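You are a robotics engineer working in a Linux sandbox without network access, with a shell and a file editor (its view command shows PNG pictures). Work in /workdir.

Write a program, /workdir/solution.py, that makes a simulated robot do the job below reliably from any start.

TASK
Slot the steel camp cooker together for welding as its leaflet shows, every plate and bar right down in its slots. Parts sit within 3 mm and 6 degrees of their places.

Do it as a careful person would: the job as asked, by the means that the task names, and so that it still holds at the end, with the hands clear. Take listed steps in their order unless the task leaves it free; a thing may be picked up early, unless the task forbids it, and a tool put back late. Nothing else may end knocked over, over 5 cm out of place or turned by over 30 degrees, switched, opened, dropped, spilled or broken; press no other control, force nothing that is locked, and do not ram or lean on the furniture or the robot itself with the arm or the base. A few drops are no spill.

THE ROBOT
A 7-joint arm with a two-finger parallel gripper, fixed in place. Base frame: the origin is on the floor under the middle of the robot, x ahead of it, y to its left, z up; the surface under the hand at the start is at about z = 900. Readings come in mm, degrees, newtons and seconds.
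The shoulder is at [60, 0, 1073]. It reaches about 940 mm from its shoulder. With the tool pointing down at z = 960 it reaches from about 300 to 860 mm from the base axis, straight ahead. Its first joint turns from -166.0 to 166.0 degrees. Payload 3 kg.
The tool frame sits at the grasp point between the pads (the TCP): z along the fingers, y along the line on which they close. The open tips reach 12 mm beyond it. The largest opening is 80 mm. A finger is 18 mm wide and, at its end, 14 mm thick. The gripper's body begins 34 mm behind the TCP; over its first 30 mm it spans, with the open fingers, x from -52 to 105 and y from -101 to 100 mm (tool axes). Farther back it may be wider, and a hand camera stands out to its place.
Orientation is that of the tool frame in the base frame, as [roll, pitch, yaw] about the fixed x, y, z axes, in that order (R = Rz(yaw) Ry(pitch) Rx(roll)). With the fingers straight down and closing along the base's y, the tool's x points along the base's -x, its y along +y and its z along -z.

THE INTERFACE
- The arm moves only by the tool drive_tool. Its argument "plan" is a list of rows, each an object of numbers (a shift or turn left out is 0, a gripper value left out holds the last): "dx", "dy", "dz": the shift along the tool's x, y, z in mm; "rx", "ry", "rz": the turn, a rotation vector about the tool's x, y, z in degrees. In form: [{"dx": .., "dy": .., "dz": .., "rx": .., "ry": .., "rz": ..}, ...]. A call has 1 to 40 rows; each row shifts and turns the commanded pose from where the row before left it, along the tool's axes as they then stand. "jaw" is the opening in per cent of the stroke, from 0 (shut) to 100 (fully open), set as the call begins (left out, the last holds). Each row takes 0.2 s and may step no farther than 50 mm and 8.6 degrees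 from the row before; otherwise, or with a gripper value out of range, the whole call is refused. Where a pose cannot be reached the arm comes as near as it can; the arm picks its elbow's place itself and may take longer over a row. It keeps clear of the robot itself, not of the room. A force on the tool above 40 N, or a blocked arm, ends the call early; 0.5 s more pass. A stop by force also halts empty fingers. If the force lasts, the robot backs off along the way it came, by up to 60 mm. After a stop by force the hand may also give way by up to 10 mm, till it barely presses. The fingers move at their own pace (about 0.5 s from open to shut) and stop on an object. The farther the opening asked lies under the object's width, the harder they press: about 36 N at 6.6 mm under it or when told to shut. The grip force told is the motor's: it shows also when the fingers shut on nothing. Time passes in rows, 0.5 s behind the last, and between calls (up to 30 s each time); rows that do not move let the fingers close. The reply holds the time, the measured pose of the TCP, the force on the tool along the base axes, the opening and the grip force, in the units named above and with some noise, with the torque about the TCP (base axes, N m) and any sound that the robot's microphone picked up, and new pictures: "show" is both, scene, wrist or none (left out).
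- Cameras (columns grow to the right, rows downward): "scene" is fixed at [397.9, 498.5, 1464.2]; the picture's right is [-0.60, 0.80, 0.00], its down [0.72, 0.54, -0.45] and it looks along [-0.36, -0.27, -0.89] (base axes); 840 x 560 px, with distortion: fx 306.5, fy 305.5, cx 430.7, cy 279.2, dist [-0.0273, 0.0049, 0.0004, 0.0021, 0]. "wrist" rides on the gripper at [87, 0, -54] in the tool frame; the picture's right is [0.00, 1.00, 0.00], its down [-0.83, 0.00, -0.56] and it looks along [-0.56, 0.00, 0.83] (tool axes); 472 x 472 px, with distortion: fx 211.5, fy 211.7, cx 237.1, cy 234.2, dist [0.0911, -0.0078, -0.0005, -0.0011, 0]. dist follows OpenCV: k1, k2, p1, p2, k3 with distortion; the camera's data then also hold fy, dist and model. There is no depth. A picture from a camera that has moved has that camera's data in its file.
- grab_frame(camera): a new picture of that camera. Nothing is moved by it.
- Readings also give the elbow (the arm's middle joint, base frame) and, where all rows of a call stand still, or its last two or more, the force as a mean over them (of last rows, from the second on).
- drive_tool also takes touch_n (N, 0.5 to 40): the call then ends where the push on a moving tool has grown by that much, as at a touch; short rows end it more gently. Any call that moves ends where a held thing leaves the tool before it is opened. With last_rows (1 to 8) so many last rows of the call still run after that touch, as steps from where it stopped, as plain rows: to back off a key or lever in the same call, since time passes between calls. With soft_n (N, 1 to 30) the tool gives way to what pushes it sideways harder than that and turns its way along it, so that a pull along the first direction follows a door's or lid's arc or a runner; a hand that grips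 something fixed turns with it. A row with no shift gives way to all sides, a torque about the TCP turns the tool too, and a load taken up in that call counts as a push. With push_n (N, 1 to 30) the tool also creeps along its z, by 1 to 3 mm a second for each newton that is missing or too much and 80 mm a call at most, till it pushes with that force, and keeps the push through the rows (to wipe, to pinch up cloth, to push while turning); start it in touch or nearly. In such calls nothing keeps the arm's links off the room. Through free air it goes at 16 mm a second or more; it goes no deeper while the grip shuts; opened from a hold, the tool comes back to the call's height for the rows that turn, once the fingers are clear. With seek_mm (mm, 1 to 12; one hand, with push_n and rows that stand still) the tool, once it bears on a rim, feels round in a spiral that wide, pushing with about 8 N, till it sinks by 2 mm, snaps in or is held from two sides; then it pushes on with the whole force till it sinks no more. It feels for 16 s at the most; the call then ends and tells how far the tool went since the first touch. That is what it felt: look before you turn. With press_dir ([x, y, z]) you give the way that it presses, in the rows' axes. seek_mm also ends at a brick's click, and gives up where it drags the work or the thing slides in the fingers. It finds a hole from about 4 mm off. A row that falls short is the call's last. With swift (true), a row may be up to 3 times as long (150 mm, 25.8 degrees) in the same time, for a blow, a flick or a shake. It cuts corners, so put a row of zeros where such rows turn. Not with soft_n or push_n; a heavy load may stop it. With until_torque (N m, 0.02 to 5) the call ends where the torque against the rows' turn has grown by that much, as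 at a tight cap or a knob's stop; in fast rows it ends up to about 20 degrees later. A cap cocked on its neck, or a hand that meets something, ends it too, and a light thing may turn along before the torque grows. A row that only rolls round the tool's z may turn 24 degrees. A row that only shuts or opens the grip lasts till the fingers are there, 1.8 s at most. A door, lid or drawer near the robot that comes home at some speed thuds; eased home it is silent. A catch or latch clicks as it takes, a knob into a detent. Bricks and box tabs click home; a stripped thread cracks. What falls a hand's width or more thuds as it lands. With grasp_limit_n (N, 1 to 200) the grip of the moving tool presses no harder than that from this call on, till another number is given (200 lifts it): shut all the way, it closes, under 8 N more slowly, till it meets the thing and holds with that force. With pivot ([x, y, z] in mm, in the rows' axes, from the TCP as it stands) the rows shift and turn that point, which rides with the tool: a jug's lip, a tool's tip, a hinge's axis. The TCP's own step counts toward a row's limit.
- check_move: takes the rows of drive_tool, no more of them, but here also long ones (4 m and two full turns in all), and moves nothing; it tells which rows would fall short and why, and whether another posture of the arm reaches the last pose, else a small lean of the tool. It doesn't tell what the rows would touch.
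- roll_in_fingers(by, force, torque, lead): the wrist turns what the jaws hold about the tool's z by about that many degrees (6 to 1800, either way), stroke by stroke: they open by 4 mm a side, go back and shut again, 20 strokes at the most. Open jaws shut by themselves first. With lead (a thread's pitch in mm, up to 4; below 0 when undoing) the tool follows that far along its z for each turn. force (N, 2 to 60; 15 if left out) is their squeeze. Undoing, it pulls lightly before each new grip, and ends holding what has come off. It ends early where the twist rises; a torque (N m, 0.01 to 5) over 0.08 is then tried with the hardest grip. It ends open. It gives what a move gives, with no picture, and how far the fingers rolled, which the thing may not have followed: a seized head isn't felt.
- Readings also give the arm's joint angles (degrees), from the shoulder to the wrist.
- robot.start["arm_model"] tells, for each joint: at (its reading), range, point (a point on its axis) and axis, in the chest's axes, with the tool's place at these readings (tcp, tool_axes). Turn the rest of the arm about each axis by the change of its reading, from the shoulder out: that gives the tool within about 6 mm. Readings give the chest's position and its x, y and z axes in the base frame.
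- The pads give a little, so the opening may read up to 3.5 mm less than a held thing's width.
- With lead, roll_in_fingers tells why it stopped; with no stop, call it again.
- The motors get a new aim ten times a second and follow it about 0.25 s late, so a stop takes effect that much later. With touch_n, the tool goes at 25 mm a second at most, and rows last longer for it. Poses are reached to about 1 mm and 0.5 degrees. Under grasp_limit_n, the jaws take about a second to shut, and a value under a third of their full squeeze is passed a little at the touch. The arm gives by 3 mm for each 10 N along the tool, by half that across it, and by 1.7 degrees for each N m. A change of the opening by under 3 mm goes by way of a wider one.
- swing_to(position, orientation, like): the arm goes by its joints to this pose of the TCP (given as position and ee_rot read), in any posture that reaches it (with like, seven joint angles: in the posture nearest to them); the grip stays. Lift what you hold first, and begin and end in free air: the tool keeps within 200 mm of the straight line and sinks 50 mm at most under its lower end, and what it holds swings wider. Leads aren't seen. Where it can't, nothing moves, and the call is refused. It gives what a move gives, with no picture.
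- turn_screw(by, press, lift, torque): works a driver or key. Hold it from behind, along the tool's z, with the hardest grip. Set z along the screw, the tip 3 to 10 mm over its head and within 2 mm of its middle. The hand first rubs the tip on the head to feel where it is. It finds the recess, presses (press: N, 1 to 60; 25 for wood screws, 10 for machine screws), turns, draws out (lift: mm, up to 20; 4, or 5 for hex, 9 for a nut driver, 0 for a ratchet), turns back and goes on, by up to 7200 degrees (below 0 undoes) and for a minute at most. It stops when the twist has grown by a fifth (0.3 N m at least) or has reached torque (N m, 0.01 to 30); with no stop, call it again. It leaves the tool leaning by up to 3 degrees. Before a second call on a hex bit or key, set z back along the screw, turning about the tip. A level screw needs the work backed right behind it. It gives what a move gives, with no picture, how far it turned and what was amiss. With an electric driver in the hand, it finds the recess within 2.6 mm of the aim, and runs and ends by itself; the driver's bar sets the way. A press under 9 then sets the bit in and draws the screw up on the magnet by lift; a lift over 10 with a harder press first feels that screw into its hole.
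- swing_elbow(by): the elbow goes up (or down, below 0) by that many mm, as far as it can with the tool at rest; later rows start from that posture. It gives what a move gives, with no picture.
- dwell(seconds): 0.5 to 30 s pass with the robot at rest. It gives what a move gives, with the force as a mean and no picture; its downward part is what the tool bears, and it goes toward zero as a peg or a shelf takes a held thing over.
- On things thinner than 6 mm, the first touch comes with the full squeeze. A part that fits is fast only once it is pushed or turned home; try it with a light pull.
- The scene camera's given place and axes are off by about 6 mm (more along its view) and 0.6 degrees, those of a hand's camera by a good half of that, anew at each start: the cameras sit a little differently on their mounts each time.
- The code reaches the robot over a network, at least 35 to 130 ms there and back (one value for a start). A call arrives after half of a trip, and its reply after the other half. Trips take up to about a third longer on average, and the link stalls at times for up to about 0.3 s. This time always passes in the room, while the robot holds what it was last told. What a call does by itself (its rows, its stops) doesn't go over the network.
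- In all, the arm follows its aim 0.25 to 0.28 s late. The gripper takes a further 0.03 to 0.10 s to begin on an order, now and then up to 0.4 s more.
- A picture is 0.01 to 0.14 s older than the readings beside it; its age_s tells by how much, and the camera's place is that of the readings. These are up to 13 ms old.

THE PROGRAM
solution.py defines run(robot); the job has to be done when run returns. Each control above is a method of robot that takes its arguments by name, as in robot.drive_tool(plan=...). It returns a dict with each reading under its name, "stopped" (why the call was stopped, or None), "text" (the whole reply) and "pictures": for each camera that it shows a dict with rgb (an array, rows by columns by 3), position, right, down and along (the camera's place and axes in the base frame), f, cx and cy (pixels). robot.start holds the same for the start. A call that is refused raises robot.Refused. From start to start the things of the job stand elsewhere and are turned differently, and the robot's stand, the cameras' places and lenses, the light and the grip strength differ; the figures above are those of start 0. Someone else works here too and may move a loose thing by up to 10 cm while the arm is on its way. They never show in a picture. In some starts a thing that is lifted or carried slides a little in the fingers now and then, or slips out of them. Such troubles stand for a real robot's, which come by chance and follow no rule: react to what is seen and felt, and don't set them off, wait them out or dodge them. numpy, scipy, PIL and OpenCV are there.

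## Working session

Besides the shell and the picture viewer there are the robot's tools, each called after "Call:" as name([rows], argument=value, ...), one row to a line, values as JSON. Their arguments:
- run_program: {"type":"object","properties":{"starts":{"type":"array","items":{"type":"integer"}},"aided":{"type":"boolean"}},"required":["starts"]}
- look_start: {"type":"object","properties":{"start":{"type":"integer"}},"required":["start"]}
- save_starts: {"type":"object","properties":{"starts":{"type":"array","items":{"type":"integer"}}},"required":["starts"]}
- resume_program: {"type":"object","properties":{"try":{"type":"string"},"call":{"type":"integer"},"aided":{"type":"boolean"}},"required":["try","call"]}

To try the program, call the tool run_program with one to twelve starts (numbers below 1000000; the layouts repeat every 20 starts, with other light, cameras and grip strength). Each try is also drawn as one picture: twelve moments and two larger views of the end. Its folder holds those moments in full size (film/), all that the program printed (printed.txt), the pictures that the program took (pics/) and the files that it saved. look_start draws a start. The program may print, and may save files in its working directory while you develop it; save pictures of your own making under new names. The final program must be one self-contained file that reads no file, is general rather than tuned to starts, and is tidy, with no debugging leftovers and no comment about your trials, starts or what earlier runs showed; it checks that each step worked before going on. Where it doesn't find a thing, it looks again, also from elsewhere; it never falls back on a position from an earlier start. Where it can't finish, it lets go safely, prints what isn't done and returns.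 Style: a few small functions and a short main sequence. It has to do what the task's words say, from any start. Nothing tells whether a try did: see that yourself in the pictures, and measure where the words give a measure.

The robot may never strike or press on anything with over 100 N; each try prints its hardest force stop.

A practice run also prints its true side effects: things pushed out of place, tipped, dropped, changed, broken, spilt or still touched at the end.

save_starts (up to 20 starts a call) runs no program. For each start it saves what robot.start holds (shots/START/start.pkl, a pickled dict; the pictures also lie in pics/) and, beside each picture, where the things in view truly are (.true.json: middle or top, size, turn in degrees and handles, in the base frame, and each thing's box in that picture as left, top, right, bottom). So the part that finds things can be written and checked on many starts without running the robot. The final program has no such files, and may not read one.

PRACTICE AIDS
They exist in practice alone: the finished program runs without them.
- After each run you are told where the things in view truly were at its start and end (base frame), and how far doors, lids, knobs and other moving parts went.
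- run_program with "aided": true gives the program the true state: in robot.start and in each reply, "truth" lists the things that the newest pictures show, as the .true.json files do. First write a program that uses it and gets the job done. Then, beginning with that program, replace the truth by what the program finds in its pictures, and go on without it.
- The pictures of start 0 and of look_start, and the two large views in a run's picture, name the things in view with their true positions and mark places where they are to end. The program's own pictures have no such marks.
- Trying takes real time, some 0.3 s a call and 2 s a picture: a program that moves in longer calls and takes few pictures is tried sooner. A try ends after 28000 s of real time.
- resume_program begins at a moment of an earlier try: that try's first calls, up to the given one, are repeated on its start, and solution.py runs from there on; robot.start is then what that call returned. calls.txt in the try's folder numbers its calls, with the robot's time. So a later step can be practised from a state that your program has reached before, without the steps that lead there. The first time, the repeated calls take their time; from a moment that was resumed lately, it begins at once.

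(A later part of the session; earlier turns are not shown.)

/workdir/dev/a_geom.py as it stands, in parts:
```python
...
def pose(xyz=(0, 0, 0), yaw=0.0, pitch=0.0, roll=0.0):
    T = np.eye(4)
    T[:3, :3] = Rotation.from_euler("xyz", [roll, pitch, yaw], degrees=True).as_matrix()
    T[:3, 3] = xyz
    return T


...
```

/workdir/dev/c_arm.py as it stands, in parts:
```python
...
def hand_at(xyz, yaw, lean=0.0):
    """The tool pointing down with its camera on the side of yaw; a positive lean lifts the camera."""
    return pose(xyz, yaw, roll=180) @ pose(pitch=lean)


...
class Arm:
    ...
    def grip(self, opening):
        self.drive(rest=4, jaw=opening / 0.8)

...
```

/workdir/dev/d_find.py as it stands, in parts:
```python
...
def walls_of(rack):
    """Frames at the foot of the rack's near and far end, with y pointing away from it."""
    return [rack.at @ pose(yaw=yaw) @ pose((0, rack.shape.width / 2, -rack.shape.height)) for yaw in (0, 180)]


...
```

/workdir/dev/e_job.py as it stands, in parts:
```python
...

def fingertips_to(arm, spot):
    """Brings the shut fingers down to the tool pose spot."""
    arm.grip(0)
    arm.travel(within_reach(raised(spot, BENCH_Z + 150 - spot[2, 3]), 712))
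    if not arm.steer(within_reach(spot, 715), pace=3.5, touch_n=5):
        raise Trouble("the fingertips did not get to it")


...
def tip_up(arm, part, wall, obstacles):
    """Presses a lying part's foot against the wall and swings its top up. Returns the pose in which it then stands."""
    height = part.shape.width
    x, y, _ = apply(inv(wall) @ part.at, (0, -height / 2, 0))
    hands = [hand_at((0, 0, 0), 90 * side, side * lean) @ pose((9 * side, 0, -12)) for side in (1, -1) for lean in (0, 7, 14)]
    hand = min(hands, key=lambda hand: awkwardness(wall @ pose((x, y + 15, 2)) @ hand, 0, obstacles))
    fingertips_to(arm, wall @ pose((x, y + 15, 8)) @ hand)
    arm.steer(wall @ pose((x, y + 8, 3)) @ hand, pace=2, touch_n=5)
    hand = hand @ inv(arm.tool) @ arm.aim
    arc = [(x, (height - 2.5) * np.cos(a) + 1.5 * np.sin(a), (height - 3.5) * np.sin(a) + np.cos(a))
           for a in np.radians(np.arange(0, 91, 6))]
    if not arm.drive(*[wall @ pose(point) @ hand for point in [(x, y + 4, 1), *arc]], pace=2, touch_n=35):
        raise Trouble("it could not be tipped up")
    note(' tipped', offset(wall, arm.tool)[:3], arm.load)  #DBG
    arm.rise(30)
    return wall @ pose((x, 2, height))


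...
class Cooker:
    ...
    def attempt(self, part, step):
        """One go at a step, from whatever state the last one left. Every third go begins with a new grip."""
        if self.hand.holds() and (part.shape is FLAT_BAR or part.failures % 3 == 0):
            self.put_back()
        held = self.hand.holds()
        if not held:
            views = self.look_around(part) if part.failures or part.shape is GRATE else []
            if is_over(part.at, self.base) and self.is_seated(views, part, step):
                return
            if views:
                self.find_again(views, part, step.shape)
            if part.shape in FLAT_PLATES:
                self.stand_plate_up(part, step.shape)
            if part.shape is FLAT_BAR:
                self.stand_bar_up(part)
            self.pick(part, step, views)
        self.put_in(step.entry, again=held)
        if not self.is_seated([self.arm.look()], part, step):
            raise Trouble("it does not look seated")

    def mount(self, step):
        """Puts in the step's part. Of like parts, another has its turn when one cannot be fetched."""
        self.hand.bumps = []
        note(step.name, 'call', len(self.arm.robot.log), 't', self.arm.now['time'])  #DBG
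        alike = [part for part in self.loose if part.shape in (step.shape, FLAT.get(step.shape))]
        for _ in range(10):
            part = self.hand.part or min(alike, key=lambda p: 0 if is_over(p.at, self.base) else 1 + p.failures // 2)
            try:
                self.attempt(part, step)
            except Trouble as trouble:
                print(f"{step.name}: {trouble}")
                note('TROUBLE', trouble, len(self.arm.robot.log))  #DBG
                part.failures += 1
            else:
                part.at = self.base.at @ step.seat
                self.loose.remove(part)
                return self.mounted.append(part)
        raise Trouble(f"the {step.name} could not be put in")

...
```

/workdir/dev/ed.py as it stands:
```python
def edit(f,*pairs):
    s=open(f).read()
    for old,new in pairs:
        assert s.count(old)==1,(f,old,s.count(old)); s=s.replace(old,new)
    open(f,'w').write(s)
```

```bash
cd /workdir/dev; cat c_arm.py d_find.py; cat x_topple.py x_drop.py; cat build.sh rec.py
```

```text
# ---------------------------------------------------------------- the arm

SHOULDER = np.array([60.0, 0.0, 1073.0])
TRAVEL_Z = BENCH_Z + 180


class Trouble(Exception):
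    """A step did not work."""


def hand_at(xyz, yaw, lean=0.0):
    """The tool pointing down with its camera on the side of yaw; a positive lean lifts the camera."""
    return pose(xyz, yaw, roll=180) @ pose(pitch=lean)


def bearing(point):
    return heading(point[:2] - SHOULDER[:2])


def facing_robot(T, side):
    """T, turned half round if its given side does not point toward the robot."""
    return T if apply(inv(T), SHOULDER) @ side > 0 else T @ pose(yaw=180)


def stretch(T):
    """Distance from shoulder to wrist with the tool at T; the straight arm has 719 mm."""
    x, y, z = apply(inv(T), SHOULDER)
    return np.hypot(np.hypot(x, y) - 88, z + 207)


def wrist_angle(T):
    """The last joint's angle with the tool at T; it turns from -209 to 119 degrees."""
    return (225 - heading(apply(inv(T), SHOULDER))) % 360 - 225


def within_reach(T, limit=690, pivot=None):
    """T, leant toward the robot about the pivot as far as the arm's length asks."""
    about = pose(T[:3, 3] if pivot is None else pivot, bearing(T[:3, 3]))
    for lean in np.arange(0, 60, 0.25):
        leant = about @ pose(pitch=-lean) @ inv(about) @ T
        if stretch(leant) <= limit:
            return leant
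    raise Trouble("it is out of reach")


class Arm:
    def __init__(self, robot):
        self.robot, self.now = robot, robot.start
        self.aim, self.mounting = self.tool, inv(self.tool) @ camera_of(self.now["pictures"]["wrist"])

    @property
    def tool(self):
        return pose(self.now["position"], *self.now["ee_rot"][::-1])

    @property
    def load(self):
        """Force and torque on the tool, in base axes."""
        return np.r_[self.now.get("mean force", self.now["contact_force"]), self.now["torque"]]

    @property
    def opening(self):
        return self.now["opening"]

    def look(self):
        self.drive(rest=1, show="wrist")
        return View(self.now["pictures"]["wrist"], self.tool, self.opening, self.mounting)

    def look_at(self, point, side, lean, height, slant):
        """A picture from that high over the point and slant degrees off, toward side from its bearing."""
        yaw = bearing(point) + side
        eye = apply(pose(point, yaw), (height * np.tan(np.radians(slant)), 0, height))
        self.travel(within_reach(hand_at(eye, yaw, lean) @ pose(-self.mounting[:3, 3]), pivot=point))
        return self.look()

    def arrived(self, reply):
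        self.now = reply
        if reply["stopped"] or any(key.startswith("out of reach") for key in reply):
            note('  STOP', str(reply['stopped'])[:62], fmt(self.tool), self.load)  #DBG
            self.aim = self.tool
            return False
        return True

    def drive(self, *goals, pace=20.0, rest=2, **options):
        """Goes straight through the goals, pace mm to a row. Returns False if it was stopped."""
        rows = []
        for goal in goals:
            way = offset(self.aim, goal)
            count = int(max(norm(way[:3]) / pace, norm(way[3:]) / 7)) + 1
            for i in range(count):
                step = offset(twist(way * i / count), twist(way * (i + 1) / count))
                rows.append(dict(zip(("dx", "dy", "dz", "rx", "ry", "rz"), step.tolist())))
            self.aim = goal
        rows += [{"dz": 0.0}] * rest
        return all(self.arrived(self.robot.drive_tool(plan=rows[i:i + 40], **options)) for i in range(0, len(rows), 40))

    def swing(self, goal, splits=2):
        """Goes to goal by the joints, in halves if need be, with the elbow up. Returns False if it was stopped."""
        angles = Rotation.from_matrix(goal[:3, :3]).as_euler("xyz", degrees=True)
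        posture = [bearing(goal[:3, 3]), 15, 0, 90, 0, 75, wrist_angle(goal)]
        try:
            reply = self.robot.swing_to(position=goal[:3, 3].tolist(), orientation=angles.tolist(),
                                        like=[float(angle) for angle in posture])
        except self.robot.Refused:
            if not splits:
                return self.drive(goal)
            middle = (self.aim[:3, 3] + goal[:3, 3]) / 2 + (0, 0, 30)
            turn = (wrist_angle(self.aim) + wrist_angle(goal)) / 2
            halfway = within_reach(hand_at(middle, bearing(middle) + 180 - turn))
            note('  split swing')  #DBG
            return self.swing(halfway, splits - 1) and self.swing(goal, splits - 1)
        self.aim = goal
        return self.arrived(reply)

    def grip(self, opening):
        self.drive(rest=4, jaw=opening / 0.8)

    def travel(self, goal, load=0.0):
        """Straight up, across, and straight down to goal, with a load hanging so far under the tool."""
        first, last = [within_reach(raised(T, max(0, TRAVEL_Z + load - T[2, 3])), 705) for T in (self.aim, goal)]
        if not (self.drive(first, rest=0) and self.swing(last) and self.drive(goal, rest=3)):
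            raise Trouble("the arm was stopped on its way")

    def steer(self, goal, **options):
        """A short move that makes up for what the arm now falls behind its aim."""
        return self.drive(goal @ inv(self.tool) @ self.aim, **options)

    def touch(self, goal):
        """Goes slowly toward goal till it touches something. Returns False if it does not."""
        return not self.steer(goal, pace=1, touch_n=3)

    def rise(self, height):
        return self.drive(within_reach(raised(self.aim, height), 715), pace=6, touch_n=25)


# ---------------------------------------------------------------- finding the parts

CELL = 2.0
SURE_FIT, GOOD_FIT, FAIR_FIT = 0.85, 0.58, 0.48
SURVEY = [(180, 10, 400, 22), (100, 15, 340, 20), (100, 0, 200, 25), (150, 15, 230, 12),
          (230, -10, 190, 35), (275, 15, 340, 20), (345, 0, 200, 20)]
CLOSER_LOOK = [(side, 5, 320, 22) for side in (85, 175, 265, 355)]


def edge_map(views, points):
    """The views' mean edge strength on a level grid of points, as a vector at twice the edge's angle."""
    total, count = np.zeros((*points.shape[:2], 2), np.float32), np.zeros(points.shape[:2], np.float32)
    for view in views:
        uv = view.project(points)
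        image, shown = sample(view.light ** 0.3, uv), view.shows(uv)
        gx, gy = cv2.Sobel(image, -1, 1, 0), cv2.Sobel(image, -1, 0, 1)
        edge = np.dstack([(gy * gy - gx * gx).sum(2), -2 * (gx * gy).sum(2)])
        total += edge * (shown / (norm(edge, axis=2) + 0.25))[..., None]
        count += shown
    return total / np.maximum(count, 0.6 * len(views))[..., None]


def likely_places(views, shape, centre, radius, row=(0,), count=4, top=None):
    """Upright poses around centre, best first, where the views show the tops of a row of that shape."""
    ticks = np.arange(-radius, radius, CELL)
    points = np.dstack(np.meshgrid(centre[0] + ticks, centre[1] + ticks, [top or shape.top]))
    edges, on_top = edge_map(views, points), shape.points[:, 2] > -0.01
    tops = np.vstack([shape.points[on_top] + (0, y, 0) for y in row])
    angles = np.tile(heading(shape.along[on_top].T), len(row))
    best, yaws = np.zeros((2, len(ticks), len(ticks)))
    for yaw in range(0, 180, 3):
        cells, doubled = np.round(apply(pose(yaw=yaw), tops) / CELL).astype(int), np.radians(2 * (angles + yaw))
        half = abs(cells).max()
        kernel = np.zeros((2, 2 * half + 1, 2 * half + 1), np.float32)
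        kernel[:, half + cells[:, 1], half + cells[:, 0]] = np.cos(doubled), np.sin(doubled)
        score = sum(cv2.filter2D(edges[..., i], -1, kernel[i], borderType=cv2.BORDER_CONSTANT) for i in (0, 1))
        yaws[score > best] = yaw
        best = np.maximum(best, score)
    for _ in range(count):
        peak = np.unravel_index(best.argmax(), best.shape)
        place = pose(points[peak], yaws[peak])
        yield place
        best[(abs(apply(inv(place), points)) < (shape.length, shape.width / 2 + 6, 1)).all(2)] = 0


def fit(views, part, others, span=4):
    """Fits a standing part that is at most span mm from where it is thought to be."""
    search(views, part, others, (span, span, 0, 0, 0, 2), 1.0)
    return refine(views, part, others, (3, 3, 1, 0.3, 0.2, 2))


def find_row(views, shape, centre, radius, others, row=(0,)):
    """The parts of that shape that stand side by side at the offsets in row; none if they aren't seen."""
    for place in likely_places(views, shape, centre, radius, row):
        parts = [Part(shape, place @ pose((0, y, 0))) for y in row]
        agreement = min(fit(views, part, others + parts) for part in parts)
        note(' row', fmt(parts[0].at), round(agreement, 2))  #DBG
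        if agreement > GOOD_FIT and all(norm((p.at - o.at)[:3, 3]) > 25 for p in parts for o in others):
            return parts
    return []


def rack_under(parts, shape):
    """The rack in which this row of parts stands."""
    x, y, _ = np.mean([part.at[:3, 3] for part in parts], axis=0)
    across = sum(facing_robot(part.at, (0, 1, 0))[:3, 1] for part in parts)
    return Part(shape, pose((x, y, shape.top), heading(across) - 90))


def walls_of(rack):
    """Frames at the foot of the rack's near and far end, with y pointing away from it."""
    return [rack.at @ pose(yaw=yaw) @ pose((0, rack.shape.width / 2, -rack.shape.height)) for yaw in (0, 180)]


def resting_places(views, shape, centre, rack):
    """Poses in which a part may have come to rest: as laid out, on the bench, on the rack or against it."""
    for floor in {round(shape.top - shape.height), BENCH_Z, rack.shape.top}:
        for place in likely_places(views, shape, centre, 260, count=6, top=floor + shape.height):
            if floor != (BENCH_Z if is_over(place, rack) else rack.shape.top):
                yield place
    if shape in FLAT.values():
        for wall, x, share in itertools.product(walls_of(rack), (-22, 22), (0.96, 0.86, 0.75, 0.63, 0.55)):
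            slope = np.degrees(np.arcsin(rack.shape.height / (share * shape.width)))
            yield wall @ pose((x, 0, rack.shape.height), roll=-slope) @ pose((0, (share - 0.5) * shape.width, 4))


def askew_places(views, part):
    """Poses in which a part may have come down on its foot: right under where it was, or leaning on something."""
    shape, up = part.shape, pose((0, 0, part.shape.height))
    foot = upright(part.at @ inv(up))
    yield from (raised(foot, -drop) @ up for drop in (0, 15, 30))
    if shape in PLATES:
        on_rack = raised(foot, shape.rim - foot[2, 3])
        yield from (on_rack @ pose((0, 0, -shape.sunk), pitch=pitch) @ up for pitch in (0, -9, 9))
        yield from (on_rack @ pose(roll=roll) @ up for roll in range(-44, 45, 4))
    if shape is GRATE:
        for place in likely_places(views, shape, foot[:3, 3], 260, count=2, top=shape.top + 4):
            yield from (place @ pose((0, 0, 0), 0, *tilt) for tilt in itertools.product((0, -12, 12, -24, 24), repeat=2))


def is_over(T, part, margin=0):
    x, y = abs(offset(part.at, T)[:2]) - margin
    return x < part.shape.length / 2 and y < part.shape.width / 2


def is_among(part, others):
    """Whether what was taken for the part is one of the others."""
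    middle = part.at @ pose((0, 0, -part.shape.height / 2))
    return any(is_over(middle, other, 5) and abs((part.at - other.at)[2, 3]) < 20
               for other in others if other.shape not in (BASE, BAR_RACK, PLATE_RACK))


def tint(views, part, others=()):
    """Blue over red along the part's top, half as much again for steel as for wood; 0 if it is mostly hidden."""
    half, aside = part.shape.length / 2 - 4, np.clip(part.shape.width / 2 - 4, 0, 35)
    points = apply(part.at, [(x, y, 0) for x in np.linspace(-half, half, 20) for y in (-aside, aside)])
    colours = np.vstack([sample(view.rgb, view.project(points)[None]) for view in views])
    seen = np.array([view.sees(points, others) for view in views])
    return np.median(colours[seen, 2] / (abs(colours[seen, 0]) + 1)) if seen.mean() > 0.4 else 0


def find_stray(views, shapes, centre, others, rack, wood):
    """A part of one of these shapes that was moved or has fallen near centre, or None. Wood is the rack's tint."""
    found = [(FAIR_FIT, None)]
    for shape in shapes:
        for place, aside, yaw in itertools.product(resting_places(views, shape, centre, rack), (-4, 0, 4), (0, 180)):
            part = Part(shape, place @ pose((0, aside, 0), yaw))
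            if tint(views, part, others) > 1.25 * wood:
                search(views, part, others, (27, 12 if shape in FLAT_PLATES else 1.5, 0, 0, 0, 0), 1.5)
                agreement = fit(views, part, others, span=1)
                if not is_among(part, others) and tint(views, part, others) > 1.3 * wood:
                    found.append((agreement, part))
    note('  stray', [(float(round(a, 2)), p.shape in FLAT.values(), fmt(p.at).round().tolist()) for a, p in sorted(found[1:], key=lambda c: -c[0])[:7:2]])  #DBG
    return max(found, key=lambda candidate: candidate[0])[1]


def find_askew(views, part, others):
    """The part, standing or leaning near where it was let go; None if it isn't there."""
    found = [(GOOD_FIT, None)]
    for place in askew_places(views, part):
        seen = Part(part.shape, place)
        for span in (24, 9, 7.5, 0, 0, 0), (6, 6, 6, 0, 0, 0), (1.5, 1.5, 1.5, 3, 3, 3):
            search(views, seen, others, span, 1.5)
        agreement = refine(views, seen, others, (3,) * 6)
        if seen.at[2, 3] > part.shape.top - 12 and not is_among(seen, others):
            found.append((agreement, seen))
            if agreement > SURE_FIT:
                break
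    note('  askew', [(float(round(a, 2)), fmt(p.at).round().tolist()) for a, p in sorted(found[1:], key=lambda c: -c[0])[:2]])  #DBG
    return max(found, key=lambda candidate: candidate[0])[1]


def base_as_seen(view, near):
    """Where one view, from a camera that may sit some way off, shows the base; None if it doesn't."""
    seen = Part(BASE, near)
    search([view], seen, [], (21, 21, 0, 0, 0, 3), 1.5)
    search([view], seen, [], (15, 15, 18, 0, 0, 0), 1.5)
    return seen.at if refine([view], seen, [], (5, 5, 8, 1, 1, 2)) > GOOD_FIT else None


def calibrate(views, base):
    """Fits the hand camera's mounting, and the base, to views of the base from all round."""
    slopes, shifts = [np.zeros((1, 12))], [0]
    for view in views:
        seen = base_as_seen(view, base.at)
        if seen is not None:
            edges = Edges(view, base, [], 1)
            slopes.append(edges.slopes())
            shifts.append(edges.shift(apply(seen, edges.points)))
    note('calib views', len(slopes) - 1)  #DBG
    slopes, shifts = np.vstack(slopes), np.hstack(shifts)
    stiffness = 1 / np.array([10, 10, 2, 1e-4, 1e-4, 5, 4, 4, 7, 0.5, 0.5, 0.5]) ** 2
    step = np.linalg.solve(slopes.T @ slopes + np.diag(stiffness), slopes.T @ shifts)
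    base.at = base.at @ twist(step[:6])
    views[0].mounting[:] = views[0].mounting @ twist(step[6:])
    return refine(views, base, [], (5, 5, 2, 0, 0, 2), (3, 3, 5, 0.5, 0.5, 0.5))


def find_base(arm):
    """Looks down on the places that the scene picture suggests, then around the hand's start."""
    start, scene = arm.tool[:3, 3], View(arm.robot.grab_frame(camera="scene")["pictures"]["scene"])
    spots = [place[:3, 3] for place in likely_places([scene], BASE, SHOULDER + (350, 0, 0), 750, count=3)]
    spots += [apply(pose((*SHOULDER[:2], BASE.top), bearing(start) + turn), (550, 0, 0)) for turn in (0, -35, 35)]
    for spot in [spot for spot in spots if 300 < norm((spot - SHOULDER)[:2]) < 850]:
        views = [arm.look_at(spot, *SURVEY[0])]
        base = Part(BASE, next(likely_places(views, BASE, spot, 400)))
        if base_as_seen(views[0], base.at) is not None:
            views += [arm.look_at(base.at[:3, 3], *how) for how in SURVEY[1:]]
            calibrate(views, base)
            agreement = calibrate(views, base)
            note('base', fmt(base.at), round(agreement, 2), fmt(arm.mounting))  #DBG
            if agreement > GOOD_FIT + 0.1:
                return base, views
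    raise Trouble("the base was not found")


def find_parts(arm, base, views):
    """The loose parts: the grate on the bench, the plates and bars in their racks."""
    parts = []
    for shape, row in (SIDE, (-30, 30)), (VENT, (-30, 30)), (BAR, (-50, 0, 50)), (GRATE, (0,)):
        found = find_row(views, shape, base.at[:3, 3], 520, [base, *parts], row)
        for aside in (0, -260, 0), (0, 260, 0), (0, 0, 0):
            if not found:
                spot = apply(pose(base.at[:3, 3], bearing(base.at[:3, 3])), aside)
                found = find_row([arm.look_at(spot, *how) for how in CLOSER_LOOK], shape, spot, 360, [base, *parts], row)
        if not found:
            raise Trouble("not all the parts were found")
        parts += found
    ends = [part for part in parts if part.shape is VENT]
    between = (ends[0].at[:3, 3] + ends[1].at[:3, 3]) / 2
    views = [arm.look_at(between, 180, 15, 170, slant) for slant in (0, 25)]
    note('windows', [window_shown(views, end, parts) for end in ends])  #DBG
    max(ends, key=lambda end: window_shown(views, end, parts)).shape = DOOR
    return parts


def window_shown(views, plate, parts):
    """The mean contrast along the edges of the door's window, were this plate the door."""
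    found = edges_in(views, Part(DOOR, plate.at), [part for part in parts if part is not plate], 1)
    window = [(abs(edges.points[:, 0]) < 33) & (edges.points[:, 2] < -20) for edges in found]
    contrast = np.hstack([0] + [edges.contrast[inside].max(1) for edges, inside in zip(found, window)])
    return np.mean(contrast / (contrast + 0.5))


def clutter(views, centre):
    """Points around centre, at the height of the hand, on or under edges that all the views agree on."""
    ticks, heights = np.arange(-190, 190, CELL), BENCH_Z + np.arange(50, 165, 4)
    layers = [np.dstack(np.meshgrid(centre[0] + ticks, centre[1] + ticks, [z])) for z in heights]
    points = np.vstack([layer[norm(edge_map(views, layer), axis=2) > 0.62] for layer in layers])
    points = np.unique(np.round(points[norm((points - centre)[:, :2], axis=1) > 60] / 8) * 8, axis=0)
    return np.vstack([points - (0, 0, drop) for drop in (0, 25, 50)])

# harness: topples plates on their rack, to practise the recovery
_travel, _mount, _fa = Arm.travel, Cooker.mount, Cooker.find_again
WAY = [None]
def travel(self, goal, load=0.0):
    if load and WAY[0] is not None:
        out, WAY[0] = WAY[0], None
        about = pose(self.aim[:3, 3] - (0, 0, 80), heading(out))
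        self.drive(raised(self.aim, 8), pose(7 * out + (0, 0, 6)) @ about @ pose(pitch=8) @ inv(about) @ self.aim, pace=5)
        self.grip(10); self.rise(60); self.grip(0); note('DROP')
        raise Trouble('dropped')
    return _travel(self, goal, load)
def mount(self, step):
    d = TOPPLE.get(step.name.split()[0] + step.name.split()[-1], 0)
    if d == 2: d = 1 if int(abs(self.arm.mounting[0, 3]) * 10) % 2 else -1
    WAY[0] = d * self.plate_rack.at[:3, 1] if d else None
    return _mount(self, step)
def find_again(self, views, part, kind):
    tr = [t for r in self.arm.robot.log[-16:] for t in r[2].get('truth') or [] if SH.get(t['name']) is kind and r[2]['pictures']]
    t = min(tr, key=lambda t: norm((t['centre'] - part.at[:3, 3])[:2]) - t['tilt']) if tr else {}
    note(' TRUE', len(self.arm.robot.log), t and (apply(inv(self.plate_rack.at), t['centre']).round(), t['tilt']))
    return _fa(self, views, part, kind)
Arm.travel, Cooker.mount, Cooker.find_again = travel, mount, find_again
STEPS = STEPS[1:5]

# harness: opens the fingers during the carry, to practise the recovery
_travel, _mount = Arm.travel, Cooker.mount
DROPS = [0]; RNG = [None]
def travel(self, goal, load=0.0):
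    if RNG[0] is None: RNG[0] = np.random.default_rng(int(abs(self.mounting[0, 3]) * 1000) + SEED)
    if load == BAR.height and self.opening < 10 and DROPS[0] > 0:
        DROPS[0] -= 1; level = raised(self.aim, 40)
        h = RNG[0].uniform(5, HMAX); r = RNG[0].choice([-1, 1]) * RNG[0].uniform(10, 20)
        self.drive(within_reach(raised(self.aim, h + 15) @ pose((0, RNG[0].uniform(-SIDEWAYS, SIDEWAYS), 0), yaw=RNG[0].uniform(-8, 8), roll=r), 705))
        self.grip(30); self.grip(0); self.drive(level); note('DROP', round(h)); print('DROP', round(h))
        raise Trouble('dropped')
    return _travel(self, goal, load)
def mount(self, step):
    DROPS[0] = NDROP
    return _mount(self, step)
_fa = Cooker.find_again
def find_again(self, views, part, kind):
    tr = {tuple(t['centre']): t for r in self.arm.robot.log[-16:] for t in r[2].get('truth') or [] if t['name'] == 'pot bar' and r[2]['pictures']}
    note(' TRUE', len(self.arm.robot.log), [(t['centre'], apply(inv(self.bar_rack.at), t['centre']).round(), t.get('tilt')) for t in tr.values() if t['centre'][2] not in (919, 1024)])
    return _fa(self, views, part, kind)
Arm.travel, Cooker.mount, Cooker.find_again = travel, mount, find_again
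#!/bin/bash
cd /workdir/dev
if [ "$1" = final ]; then cat [a-f]_*.py | grep -v '#DBG' > ../solution.py; else cat [a-f]_*.py rec.py > ../solution.py; fi
python -m py_compile ../solution.py && wc -l ../solution.py; rm -rf ../__pycache__

class Rec:
    """development only: records every call"""
    def __init__(s,robot):
        s._r=robot; s.start=robot.start; s.Refused=robot.Refused; s.log=[('start',{},s._slim(robot.start))]; s.truth={}
    def _slim(s,r):
        import copy
        r=dict(r); r['pictures']={k:dict(v,rgb=cv2.imencode('.png',np.ascontiguousarray(v['rgb']))[1]) for k,v in r.get('pictures',{}).items()}
        return r
    def __getattr__(s,n):
        f=getattr(s._r,n)
        def g(**kw):
            r=f(**kw); s.log.append((n,kw,s._slim(r))); return r
        return g
    def save(s):
        import pickle
        pickle.dump(s.log,open('log.pkl','wb'))
        open('notes.txt','w').write('\n'.join(NOTES)+'\n')
NOTES=[]
np.set_printoptions(suppress=True,linewidth=200,precision=2)
def note(*a): NOTES.append(' '.join(map(str,a)))
def fmt(T): return np.r_[T[:3,3],Rotation.from_matrix(T[:3,:3]).as_euler('xyz',degrees=True)].round(2)
SH={'cooker base':BASE,'fire grate':GRATE,'side plate':SIDE,'door plate':DOOR,'vent plate':VENT,'pot bar':BAR}
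def true_parts(truth):
    return [Part(SH[t['name']],pose((*t['centre'][:2],t['foot_top_z'][1]),t['yaw']+90*(t['name'] in('cooker base','fire grate')))) for t in truth if t['name'] in SH and 'yaw' in t]
def truth_offset(arm,T):
    tr=[t for t in arm.now.get('truth') or [] if t['name'] in SH and t['name']!='cooker base']
    if not tr: return None
    t=min(tr,key=lambda t:norm(apply(inv(T),t['centre'])+(0,0,SH[t['name']].height/2)))
    return apply(inv(T),t['centre'])+(0,0,SH[t['name']].height/2), t.get('tilt')
```

```bash
cd /workdir/dev; ls ../runs/025_start60 ../runs/025_start53; grep -n "stray\|askew" ../runs/025_start60/notes.txt | head -6 | cut -c1-400; python t23.py 025_start53 193 204; cat show.py; cat t23.py
```

```text
../runs/025_start53:
calls.txt
film
film.png
log.pkl
notes.txt
pics
printed.txt
solution.py

../runs/025_start60:
calls.txt
film
film.png
log.pkl
notes.txt
pics
printed.txt
solution.py
19:  askew [(0.36, [164.0, 378.0, 1031.0, -25.0, -1.0, 135.0]), (0.34, [188.0, 427.0, 1007.0, 3.0, 9.0, 134.0])]
20:  stray [(0.59, True, [136.0, 357.0, 918.0, 19.0, -0.0, -44.0]), (0.56, True, [137.0, 357.0, 917.0, 19.0, -0.0, -44.0]), (0.53, True, [142.0, 361.0, 916.0, 21.0, -0.0, -45.0]), (0.53, True, [137.0, 356.0, 917.0, 19.0, -0.0, -45.0])]
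45:  stray [(0.56, True, [137.0, 356.0, 918.0, 18.0, -0.0, -45.0]), (0.55, True, [137.0, 356.0, 918.0, 19.0, -0.0, -45.0]), (0.52, True, [136.0, 358.0, 920.0, 18.0, -1.0, -43.0]), (0.41, True, [141.0, 360.0, 917.0, 21.0, 0.0, -45.0])]
50:  stray [(0.48, True, [134.0, 353.0, 916.0, 19.0, 0.0, -45.0]), (0.46, True, [137.0, 355.0, 918.0, 18.0, 0.0, -45.0]), (0.45, True, [138.0, 357.0, 919.0, 18.0, -0.0, -45.0]), (0.42, True, [102.0, 321.0, 904.0, 0.0, 0.0, 137.0])]
53:  stray [(0.6, True, [137.0, 357.0, 918.0, 19.0, -0.0, -44.0]), (0.58, True, [137.0, 357.0, 918.0, 19.0, -0.0, -44.0]), (0.58, True, [137.0, 357.0, 918.0, 19.0, -0.0, -44.0]), (0.49, True, [142.0, 362.0, 917.0, 21.0, -1.0, -44.0])]
58:  stray [(0.57, True, [137.0, 356.0, 918.0, 19.0, -0.0, -45.0]), (0.56, True, [137.0, 356.0, 918.0, 19.0, -0.0, -45.0]), (0.52, True, [138.0, 356.0, 918.0, 19.0, 0.0, -46.0]), (0.39, True, [95.0, 313.0, 903.0, 0.0, -0.0, 138.0])]
193 drive 4 432.7 [726.9, 102.8, 1181.3] [179.8, -4.9, 4.4] [1.3, 18.7, 9.5, 78.7, -3.8, 78.0, -173.6] [0.4, 0.0, -0.7] 0.3 [] []
194 drive 1 433.5 [726.9, 102.8, 1181.3] [179.8, -4.9, 4.4] [1.3, 18.7, 9.5, 78.7, -3.8, 78.0, -173.6] [0.6, 0.3, 0.1] 0.3 [] []
195 swing 0 438.5 [800.4, 100.8, 1080.0] [179.9, -0.1, 179.8] [9.0, 40.4, -2.1, 57.8, 1.5, 81.9, 7.4] [0.6, -0.2, 1.3] 0.3 [] []
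196 drive 5 440.1 [799.1, 100.3, 1050.5] [179.9, -0.1, 179.9] [9.0, 39.8, -2.1, 63.2, 1.4, 77.1, 7.2] [-0.3, -0.1, 0.4] 0.3 [] []
197 drive 40 448.7 [799.8, 100.7, 921.1] [179.9, -0.1, 179.9] [9.0, 45.0, -1.8, 73.4, 1.5, 61.7, 7.1] [-0.7, -0.2, -0.6] 0.3 [] []
198 drive 7 450.7 [794.1, 100.6, 915.7] [179.9, -0.1, 179.9] [9.1, 44.1, -1.8, 75.8, 1.5, 60.2, 7.2] [-0.1, -0.3, -0.3] 0.3 [] []
199 drive 40 459.3 [765.5, 101.1, 965.2] [-179.8, 0.0, -179.9] [9.7, 35.0, -1.9, 83.8, 1.0, 61.3, 7.5] [0.2, -0.5, 0.2] 0.3 [] []
200 drive 40 467.9 [712.9, 100.8, 1005.4] [-179.8, 0.0, -179.9] [10.4, 22.8, -1.8, 97.1, 0.6, 60.1, 8.3] [0.6, 1.2, 0.1] 0.3 [] []
201 drive 19 472.3 [684.7, 100.3, 1009.4] [-179.8, 0.0, -179.9] [10.7, 17.8, -1.7, 104.0, 0.4, 58.2, 8.7] [-0.3, 0.2, -0.2] 0.3 [] []
202 drive 7 474.5 [684.8, 100.5, 1038.7] [-179.8, 0.0, -179.9] [10.7, 16.2, -1.7, 101.8, 0.3, 62.0, 8.8] [0.4, 0.4, -0.2] 0.3 [] []
203 drive 7 476.7 [685.4, 100.1, 1069.5] [-179.8, 0.0, -179.9] [10.6, 14.9, -1.6, 99.1, 0.3, 66.1, 8.8] [-0.2, -0.2, -0.2] 0.3 [] []
from util import *
# usage: show.py ncols scale run:idx,idx ...
n,f=int(sys.argv[1]),float(sys.argv[2]); ims=[]
for a in sys.argv[3:]:
    r,ids=a.split(':'); log,I,B=run_views(r)
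    for i in map(int,ids.split(',')):
        k=max(j for j in I if j<=i); v=I[k]
        im=draw(v,true_parts(v.truth) if os.environ.get('T') else [],f,False,1.2); cv2.putText(im,f'{r}:{k}',(5,20),0,.6,(0,0,255),2); ims.append(im)
tile(ims,n,'o.png')
from util import *
log=load('/workdir/runs/'+sys.argv[1]); a,b=map(int,sys.argv[2:4])
for i,(n,kw,r) in enumerate(log):
    if a<=i<b and 'position' in r: print(i,n[:5],len(kw.get('plan',[])),r['time'],r['position'],r['ee_rot'],r['joint angles'],r['contact_force'],r['opening'],[k for k in r if k.startswith(('stopped ','out of','sound','heard'))],list(r['pictures']))
```

```bash
cd /workdir/dev; sed -n 196,203p ../runs/025_start53/calls.txt | cut -c1-200; cat > ../solution.py <<'EOF'
import numpy as np
def run(robot):
    r=robot.start; print(r['position'], r['ee_rot'])
    def mv(dx=0,dz=0,show=None,n=1):
        kw={'show':show} if show else {}
        r=robot.drive_tool(plan=[{'dx':dx/n,'dz':dz/n}]*n+[{'dz':0}]*3,**kw)
        print(dx,dz,r['position'],r['ee_rot'],r.get('mean force'),r['stopped']); return r
    mv(4,2,n=3)
    for i in range(11): mv(1,0)
    mv(0,0,'both')
    for i in range(8): mv(0,-1.5)
    mv(0,0,'both')
EOF
```

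```text
196 440.1 s drive_tool
197 448.7 s drive_tool
198 450.7 s drive_tool
199 459.3 s drive_tool
200 467.9 s drive_tool
201 472.3 s drive_tool
202 474.5 s drive_tool
203 476.7 s drive_tool
```

Call:
resume_program(try="025_start53", call=198, aided=true)

```text
start 53: the program ran to its end; ended at 482 s after 22 calls; force stops 0; side effects: none; picture: runs/026_start53/film.png
truly, at the start (base frame, mm): cooker base middle [534.0, -98.0, 913.0], turned -83.0 degrees; fire grate middle [740.0, -58.0, 915.0], turned -111.0 degrees; side plate middle [477.0, 100.0, 960.0], turned -90.0 degrees; side plate middle [537.0, 100.0, 960.0], turned -90.0 degrees; door plate middle [597.0, 100.0, 954.0], turned -90.0 degrees; vent plate middle [657.0, 100.0, 954.0], turned -90.0 degrees; pot bar middle [562.0, -290.0, 919.0], turned -90.0 degrees; pot bar middle [612.0, -290.0, 919.0], turned -90.0 degrees; pot bar middle [662.0, -290.0, 919.0], turned -90.0 degrees
truly, at the end (base frame, mm): cooker base middle [534.0, -98.0, 913.0], turned -83.0 degrees; fire grate middle [740.0, -58.0, 915.0], turned -111.0 degrees; side plate middle [540.0, -152.0, 971.0], turned -174.0 degrees; side plate middle [527.0, -43.0, 971.0], turned -173.0 degrees; door plate middle [597.0, 100.0, 954.0], turned -90.0 degrees; vent plate middle [725.0, 101.0, 902.0], turned -90.0 degrees; pot bar middle [562.0, -290.0, 919.0], turned -90.0 degrees; pot bar middle [612.0, -290.0, 919.0], turned -90.0 degrees; pot bar middle [662.0, -290.0, 919.0], turned -90.0 degrees; cooker leaflet middle [944.0, -95.0, 1220.0], turned -90.0 degrees; ear defenders middle [870.0, -250.0, 941.0], turned 0.0 degrees
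[794.1, 100.8, 915.5] [179.9, -0.1, 179.9]
4 2 [789.6, 100.4, 912.8] [179.9, -0.1, 179.9] [0.09, 0.08, -0.14] None
1 0 [788.5, 100.3, 913.0] [179.9, -0.1, 179.9] [-0.19, 0.29, 0.21] None
1 0 [787.5, 100.3, 912.8] [179.9, -0.1, 179.9] [-0.19, -0.2, 0.04] None
1 0 [786.7, 100.3, 912.7] [179.9, -0.1, 179.9] [0.08, 0.14, 0.08] None
1 0 [785.1, 100.5, 912.5] [179.9, -0.1, 179.9] [0.05, 0.08, 0.36] None
1 0 [784.4, 100.3, 912.5] [179.9, 0.0, 179.9] [1.4, -0.14, -0.18] None
1 0 [784.0, 100.3, 912.6] [179.9, 0.0, 179.9] [3.63, 0.3, -0.31] None
1 0 [783.9, 100.3, 912.7] [179.9, 0.2, 179.9] [7.95, 0.22, -0.91] None
1 0 [783.9, 100.3, 912.7] [179.9, 0.4, 179.8] [11.28, 0.83, -1.31] None
1 0 [783.9, 100.3, 912.7] [179.9, 0.5, 179.8] [14.54, 1.07, -1.87] None
1 0 [783.7, 100.3, 913.0] [179.9, 0.7, 179.8] [17.99, 1.27, -2.41] None
1 0 [783.7, 100.3, 912.9] [179.9, 0.8, 179.8] [21.36, 1.66, -2.14] None
0 0 [783.7, 100.3, 912.9] [179.9, 0.8, 179.8] [21.32, 1.24, -2.38] None
0 -1.5 [783.7, 100.5, 914.0] [179.9, 0.7, 179.8] [18.37, 1.03, -2.48] None
0 -1.5 [783.8, 100.5, 916.0] [179.9, 0.9, 179.8] [20.66, 1.74, -1.99] None
0 -1.5 [783.6, 100.1, 917.5] [179.9, 0.7, 179.8] [17.23, 0.76, -1.95] None
0 -1.5 [778.3, 100.5, 918.7] [179.9, -0.1, 179.9] [4.08, -0.06, -0.46] None
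0 -1.5 [778.6, 100.4, 919.7] [179.9, -0.1, 179.9] [-0.1, 0.05, 0.01] None
0 -1.5 [777.5, 101.5, 922.0] [179.9, -0.1, 179.9] [-0.07, 0.16, 0.11] None
0 -1.5 [777.6, 100.5, 923.0] [179.9, -0.1, 179.9] [-0.07, 0.27, 0.13] None
0 -1.5 [777.8, 100.7, 924.1] [179.9, -0.1, 179.9] [-0.11, -0.15, 0.11] None
0 0 [777.8, 100.7, 924.1] [179.9, -0.1, 179.9] [0.17, -0.14, 0.29] None
```

```bash
cd /workdir/dev; grep -n "def tip_up" -A22 ../dev_bak3/e_job.py; python show.py 4 1 025_start60:60,64,68,72
```

```text
221:def tip_up(arm, wall, grip):
222-    """Rolls a bar that lies before the wall (at y > 0 in its frame) up onto its edge, against the wall."""
223-    fingertips_on(arm, wall @ pose((0, 85, 12)) @ grip, 16)
224-    arm.drive(raised(arm.aim, 0.8))
225-    if not arm.touch(pose(-47 * wall[:3, 1]) @ arm.tool) or offset(wall, arm.tool)[1] > 50:
226-        raise Trouble("it could not be pushed up to the rack")
227-    note(' pushed', offset(wall, arm.tool))  #DBG
228-    arc = [(0, 28.5 * np.cos(a) + 2 * np.sin(a) - 30, 27.5 * np.sin(a)) for a in np.radians(np.arange(0, 91, 10))]
229-    arm.drive(*[pose(wall[:3, :3] @ shift) @ arm.aim for shift in arc], pace=1.5, touch_n=25)
230-
231-
232-# ---------------------------------------------------------------- the job
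233-
234-# The leaflet's order. Seat: the part's pose on the base. Entry: how far it travels in its slots.
235-Step = namedtuple("Step", "name shape seat entry")
236-STEPS = [Step("grate", GRATE, pose((0, 0, 23)), 7),
237-         Step("first side plate", SIDE, pose((0, 55, 100)), 11),
238-         Step("second side plate", SIDE, pose((0, -55, 100)), 11),
239-         Step("vent plate", VENT, pose((55, 0, 100), 90), 100),
240-         Step("door plate", DOOR, pose((-55, 0, 100), 90), 100),
241-         Step("first pot bar", BAR, pose((30, 0, 113), 90), 17),
242-         Step("second pot bar", BAR, pose((0, 0, 113), 90), 17),
243-         Step("third pot bar", BAR, pose((-30, 0, 113), 90), 17)]
```

View /workdir/pics/o.png

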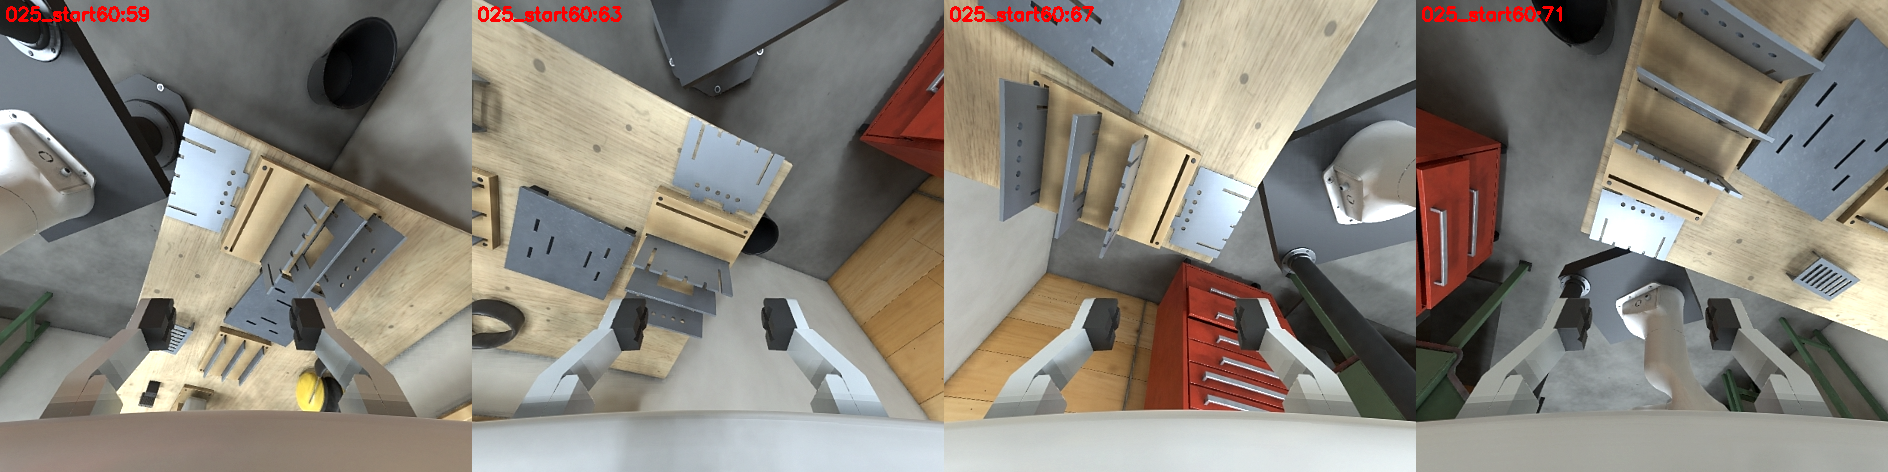

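```bash
cd /workdir/dev; python - <<'EOF'
from ed import edit
edit('d_find.py',
("""        for wall, x, share in itertools.product(walls_of(rack), (-22, 22), (0.96, 0.86, 0.75, 0.63, 0.55)):
            slope = np.degrees(np.arcsin(rack.shape.height / (share * shape.width)))
            yield wall @ pose((x, 0, rack.shape.height), roll=-slope) @ pose((0, (share - 0.5) * shape.width, 4))
""",
"""        for wall, x in itertools.product(walls_of(rack), (-22, 22)):
            yield wall @ pose((x, 0.58 * shape.width, 4))
            for share in (0.96, 0.86, 0.75, 0.63, 0.55):
                slope = np.degrees(np.arcsin(rack.shape.height / (share * shape.width)))
                yield wall @ pose((x, 0, rack.shape.height), roll=-slope) @ pose((0, (share - 0.5) * shape.width, 4))
"""))
edit('e_job.py',
('''def fingertips_to(arm, spot):
    """Brings the shut fingers down to the tool pose spot."""
    arm.grip(0)
''','''def fingertips_to(arm, spot, opening=0):
    """Brings the fingers down to the tool pose spot."""
    arm.grip(opening)
'''),
("""    hands = [hand_at((0, 0, 0), 90 * side, side * lean) @ pose((9 * side, 0, -12)) for side in (1, -1) for lean in (0, 7, 14)]
""","""    if part.shape is FLAT_BAR:
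        opening, hands = 0, [hand_at((0, 9, 12), yaw) for yaw in (90, 270)]
    else:
        opening, hands = 50, [pose((0, 0, 0.7), roll=-5) @ hand_at((0, -25, 12), yaw) for yaw in (0, 180)]
"""),
("fingertips_to(arm, wall @ pose((x, y + 15, 8)) @ hand)","fingertips_to(arm, wall @ pose((x, y + 15, 8)) @ hand, opening)"),
("(height - 2.5) * np.cos(a) + 1.5 * np.sin(a), (height - 3.5) * np.sin(a) + np.cos(a))","(height - 3.5) * np.cos(a) + 1.5 * np.sin(a), (height - 3) * np.sin(a) + np.cos(a))"))
EOF
./build.sh; (cat x_topple.py; echo "TOPPLE=dict(firstplate=1,ventplate=-1,doorplate=1)") >> ../solution.py; sed -i 's/for _ in range(10):/for _ in range(6):/' ../solution.py
```

```text
1193 ../solution.py
```

Call:
run_program(starts=[60,53], aided=true)

```text
start 60: the program ran to its end; ended at 851 s after 278 calls; force stops 0; side effects: none; picture: runs/027_start60/film.png
truly, at the start (base frame, mm): cooker base middle [437.0, 383.0, 913.0], turned 128.0 degrees; fire grate middle [424.0, 135.0, 915.0], turned -142.0 degrees; side plate middle [196.0, 408.0, 960.0], turned -45.0 degrees; side plate middle [238.0, 450.0, 960.0], turned -45.0 degrees; door plate middle [281.0, 493.0, 954.0], turned -45.0 degrees; vent plate middle [323.0, 535.0, 954.0], turned -45.0 degrees; pot bar middle [532.0, 192.0, 919.0], turned -45.0 degrees; pot bar middle [567.0, 228.0, 919.0], turned -45.0 degrees; pot bar middle [602.0, 263.0, 919.0], turned -45.0 degrees; cooker leaflet middle [664.0, 606.0, 1220.0], turned -46.0 degrees
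truly, at the end (base frame, mm): cooker base middle [437.0, 383.0, 913.0], turned 128.0 degrees; fire grate middle [424.0, 135.0, 915.0], turned -142.0 degrees; side plate middle [149.0, 351.0, 902.0], turned -45.0 degrees; side plate middle [404.0, 426.0, 971.0], turned -142.0 degrees; door plate middle [281.0, 493.0, 954.0], turned -45.0 degrees; vent plate middle [323.0, 535.0, 954.0], turned -45.0 degrees; pot bar middle [532.0, 192.0, 919.0], turned -45.0 degrees; pot bar middle [567.0, 228.0, 919.0], turned -45.0 degrees; pot bar middle [602.0, 263.0, 919.0], turned -45.0 degrees
first side plate: dropped
first side plate: it had to be stood up
second side plate: it had to be stood up
second side plate: it had to be stood up
second side plate: it had to be stood up
second side plate: it had to be stood up
second side plate: it had to be stood up
second side plate: it had to be stood up
Stopped because the second side plate could not be put in. Not done: second side plate, vent plate, door plate.

start 53: the program ran to its end; ended at 850 s after 279 calls; force stops 0; side effects: none; picture: runs/027_start53/film.png
truly, at the start (base frame, mm): cooker base middle [534.0, -98.0, 913.0], turned -83.0 degrees; fire grate middle [740.0, -58.0, 915.0], turned -111.0 degrees; side plate middle [477.0, 100.0, 960.0], turned -90.0 degrees; side plate middle [537.0, 100.0, 960.0], turned -90.0 degrees; door plate middle [597.0, 100.0, 954.0], turned -90.0 degrees; vent plate middle [657.0, 100.0, 954.0], turned -90.0 degrees; pot bar middle [562.0, -290.0, 919.0], turned -90.0 degrees; pot bar middle [612.0, -290.0, 919.0], turned -90.0 degrees; pot bar middle [662.0, -290.0, 919.0], turned -90.0 degrees
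truly, at the end (base frame, mm): cooker base middle [534.0, -98.0, 913.0], turned -83.0 degrees; fire grate middle [740.0, -58.0, 915.0], turned -111.0 degrees; side plate middle [403.0, 100.0, 902.0], turned -90.0 degrees; side plate middle [527.0, -43.0, 971.0], turned -174.0 degrees; door plate middle [597.0, 100.0, 954.0], turned -90.0 degrees; vent plate middle [657.0, 100.0, 954.0], turned -90.0 degrees; pot bar middle [562.0, -290.0, 919.0], turned -90.0 degrees; pot bar middle [612.0, -290.0, 919.0], turned -90.0 degrees; pot bar middle [662.0, -290.0, 919.0], turned -90.0 degrees
first side plate: dropped
first side plate: it had to be stood up
second side plate: it had to be stood up
second side plate: it had to be stood up
second side plate: it had to be stood up
second side plate: it had to be stood up
second side plate: it had to be stood up
second side plate: it had to be stood up
Stopped because the second side plate could not be put in. Not done: second side plate, vent plate, door plate.
```

```bash
cd /workdir/dev; for s in 60 53; do echo == $s; grep -h "TRUE\|found\|tipped\|TROUBLE\|dragged\|STOP" ../runs/027_start$s/notes.txt | cut -c1-200 | head -12; done; python t23.py 027_start53 72 84
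```

```text
== 60
TROUBLE dropped 54
 TRUE 72 (array([ -6., 174., -32.]), 90)
 found True [139.4  345.02 903.85  -0.06   0.03 -50.93]
 tipped [ -0.17 -21.05 121.4 ] [ 0.08 -0.04  0.14  0.01 -0.02  0.  ]
TROUBLE it had to be stood up 82
  STOP stopped in row 20: the force on the tool changed by as much as [ 403.9  426.1 1003.8 -179.9    0.  -141.9] [-1.4  -0.5  -2.4   0.11 -0.03  0.03]
 TRUE 128 (array([ -8., 164., -32.]), 90)
 found True [148.83 350.77 904.1    0.02   0.03 -45.09]
 tipped [ -8.72 -21.7  122.7 ] [ 0.06 -0.03 -0.29 -0.01  0.    0.02]
TROUBLE it had to be stood up 138
 TRUE 156 (array([ -8., 164., -32.]), 90)
 found True [148.72 350.53 904.18   0.01   0.01 -45.09]
== 53
TROUBLE dropped 54
 TRUE 72 (array([ -0., 164., -32.]), 90)
 found True [402.79 100.45 903.32   0.05   0.11 -90.36]
 tipped [  0.86 -21.62 123.3 ] [ 0.42  0.03  0.11  0.   -0.01  0.  ]
TROUBLE it had to be stood up 82
  STOP stopped in row 19: the force on the tool changed by as much as [ 526.8  -43.2 1002.6  179.9    0.1 -173.7] [-0.9   0.2  -2.2  -0.02 -0.09  0.04]
 TRUE 129 (array([ -0., 164., -32.]), 90)
 found True [402.47 100.52 903.72   0.04   0.05 -90.19]
 tipped [  1.16 -21.52 122.2 ] [-0.19 -0.04 -0.04  0.   -0.02  0.  ]
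TROUBLE it had to be stood up 139
 TRUE 157 (array([ -0., 164., -32.]), 90)
 found True [403.5  100.27 904.     0.03   0.08 -90.29]
72 drive 4 156.1 [502.7, 107.1, 1180.9] [-179.9, -5.1, 9.1] [19.4, -22.3, -4.9, 126.9, -2.4, 70.3, -173.6] [0.1, 0.1, -0.5] 50.0 [] []
73 drive 1 156.9 [502.7, 107.1, 1180.9] [-179.9, -5.1, 9.1] [19.4, -22.3, -4.9, 126.9, -2.4, 70.3, -173.6] [0.6, -0.2, 0.4] 50.0 [] []
74 swing 0 160.6 [356.2, 101.2, 1080.0] [-174.8, -0.1, -89.8] [49.0, -52.9, -25.9, 158.7, -25.0, 68.5, -49.5] [0.1, 0.2, 0.6] 50.0 [] []
75 drive 5 162.2 [356.4, 101.3, 1050.1] [-174.9, -0.1, -89.8] [48.2, -51.2, -27.4, 162.2, -26.6, 63.5, -49.3] [0.0, 0.5, 0.0] 50.0 [] []
76 drive 39 170.6 [355.3, 100.5, 924.7] [-174.9, -0.2, -90.3] [46.4, -33.3, -35.7, 172.1, -35.7, 36.2, -46.0] [0.0, -0.2, 0.6] 50.0 [] []
77 drive 8 172.8 [362.9, 100.5, 917.1] [-174.9, 0.3, -90.3] [47.2, -30.0, -37.3, 171.3, -35.4, 33.2, -46.9] [0.5, -0.4, -0.6] 50.0 [] []
78 drive 40 181.3 [392.6, 101.4, 972.7] [-175.3, -0.1, -90.2] [49.8, -34.9, -36.4, 163.6, -31.0, 45.3, -50.0] [0.6, 0.8, 0.0] 50.0 [] []
79 drive 40 189.9 [448.4, 101.4, 1018.3] [-175.3, -0.1, -90.2] [53.2, -29.9, -38.2, 151.9, -25.6, 50.7, -55.5] [0.4, -0.1, 0.6] 50.0 [] []
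80 drive 20 194.5 [481.1, 100.8, 1023.3] [-175.2, -0.1, -90.2] [55.4, -24.3, -41.0, 146.5, -22.6, 49.9, -59.1] [-0.1, 0.2, -0.1] 50.0 [] []
81 drive 8 196.7 [481.7, 100.8, 1054.0] [-175.2, -0.1, -90.2] [56.0, -27.4, -40.1, 143.8, -23.1, 55.4, -58.4] [-0.8, -0.2, -0.1] 50.0 [] []
82 drive 4 198.4 [481.7, 100.9, 1054.0] [-175.2, -0.1, -90.2] [56.0, -27.4, -40.1, 143.8, -23.1, 55.4, -58.4] [-0.2, 0.9, -0.5] 18.9 [] []
83 drive 2 199.4 [481.4, 100.4, 1082.8] [-175.2, -0.1, -90.2] [55.5, -29.3, -38.2, 141.0, -22.5, 60.1, -58.6] [-0.2, -0.6, -0.4] 18.9 [] []
```

```bash
cd /workdir/dev; cat > ../solution.py <<'EOF'
import numpy as np
from scipy.spatial.transform import Rotation
def run(robot):
    r=robot.start; print(r['position'], r['ee_rot'])
    R=Rotation.from_euler('xyz',r['ee_rot'],degrees=True).as_matrix()
    def mv(dx=0,dz=0,show=None,n=1):
        kw={'show':show} if show else {}
        v=R.T@np.array([dx,0,dz])/n
        r=robot.drive_tool(plan=[dict(zip(('dx','dy','dz'),v.tolist()))]*n+[{'dz':0}]*3,**kw)
        print(dx,dz,r['position'],r['ee_rot'],r.get('mean force'),r['opening'],r['stopped'],[(t['centre'],t.get('tilt')) for t in r.get('truth') or [] if t['name']=='side plate' and t['centre'][2]<940] if show else ''); return r
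    mv(3,-2,n=3)
    for i in range(3): mv(0,-1)
    mv(0,1.5)
    for i in range(8): mv(1.5,0)
    mv(0,0,'wrist')
    for i in range(7): mv(0,2)
    mv(0,0,'wrist')
EOF
```

```text
(no output)
```

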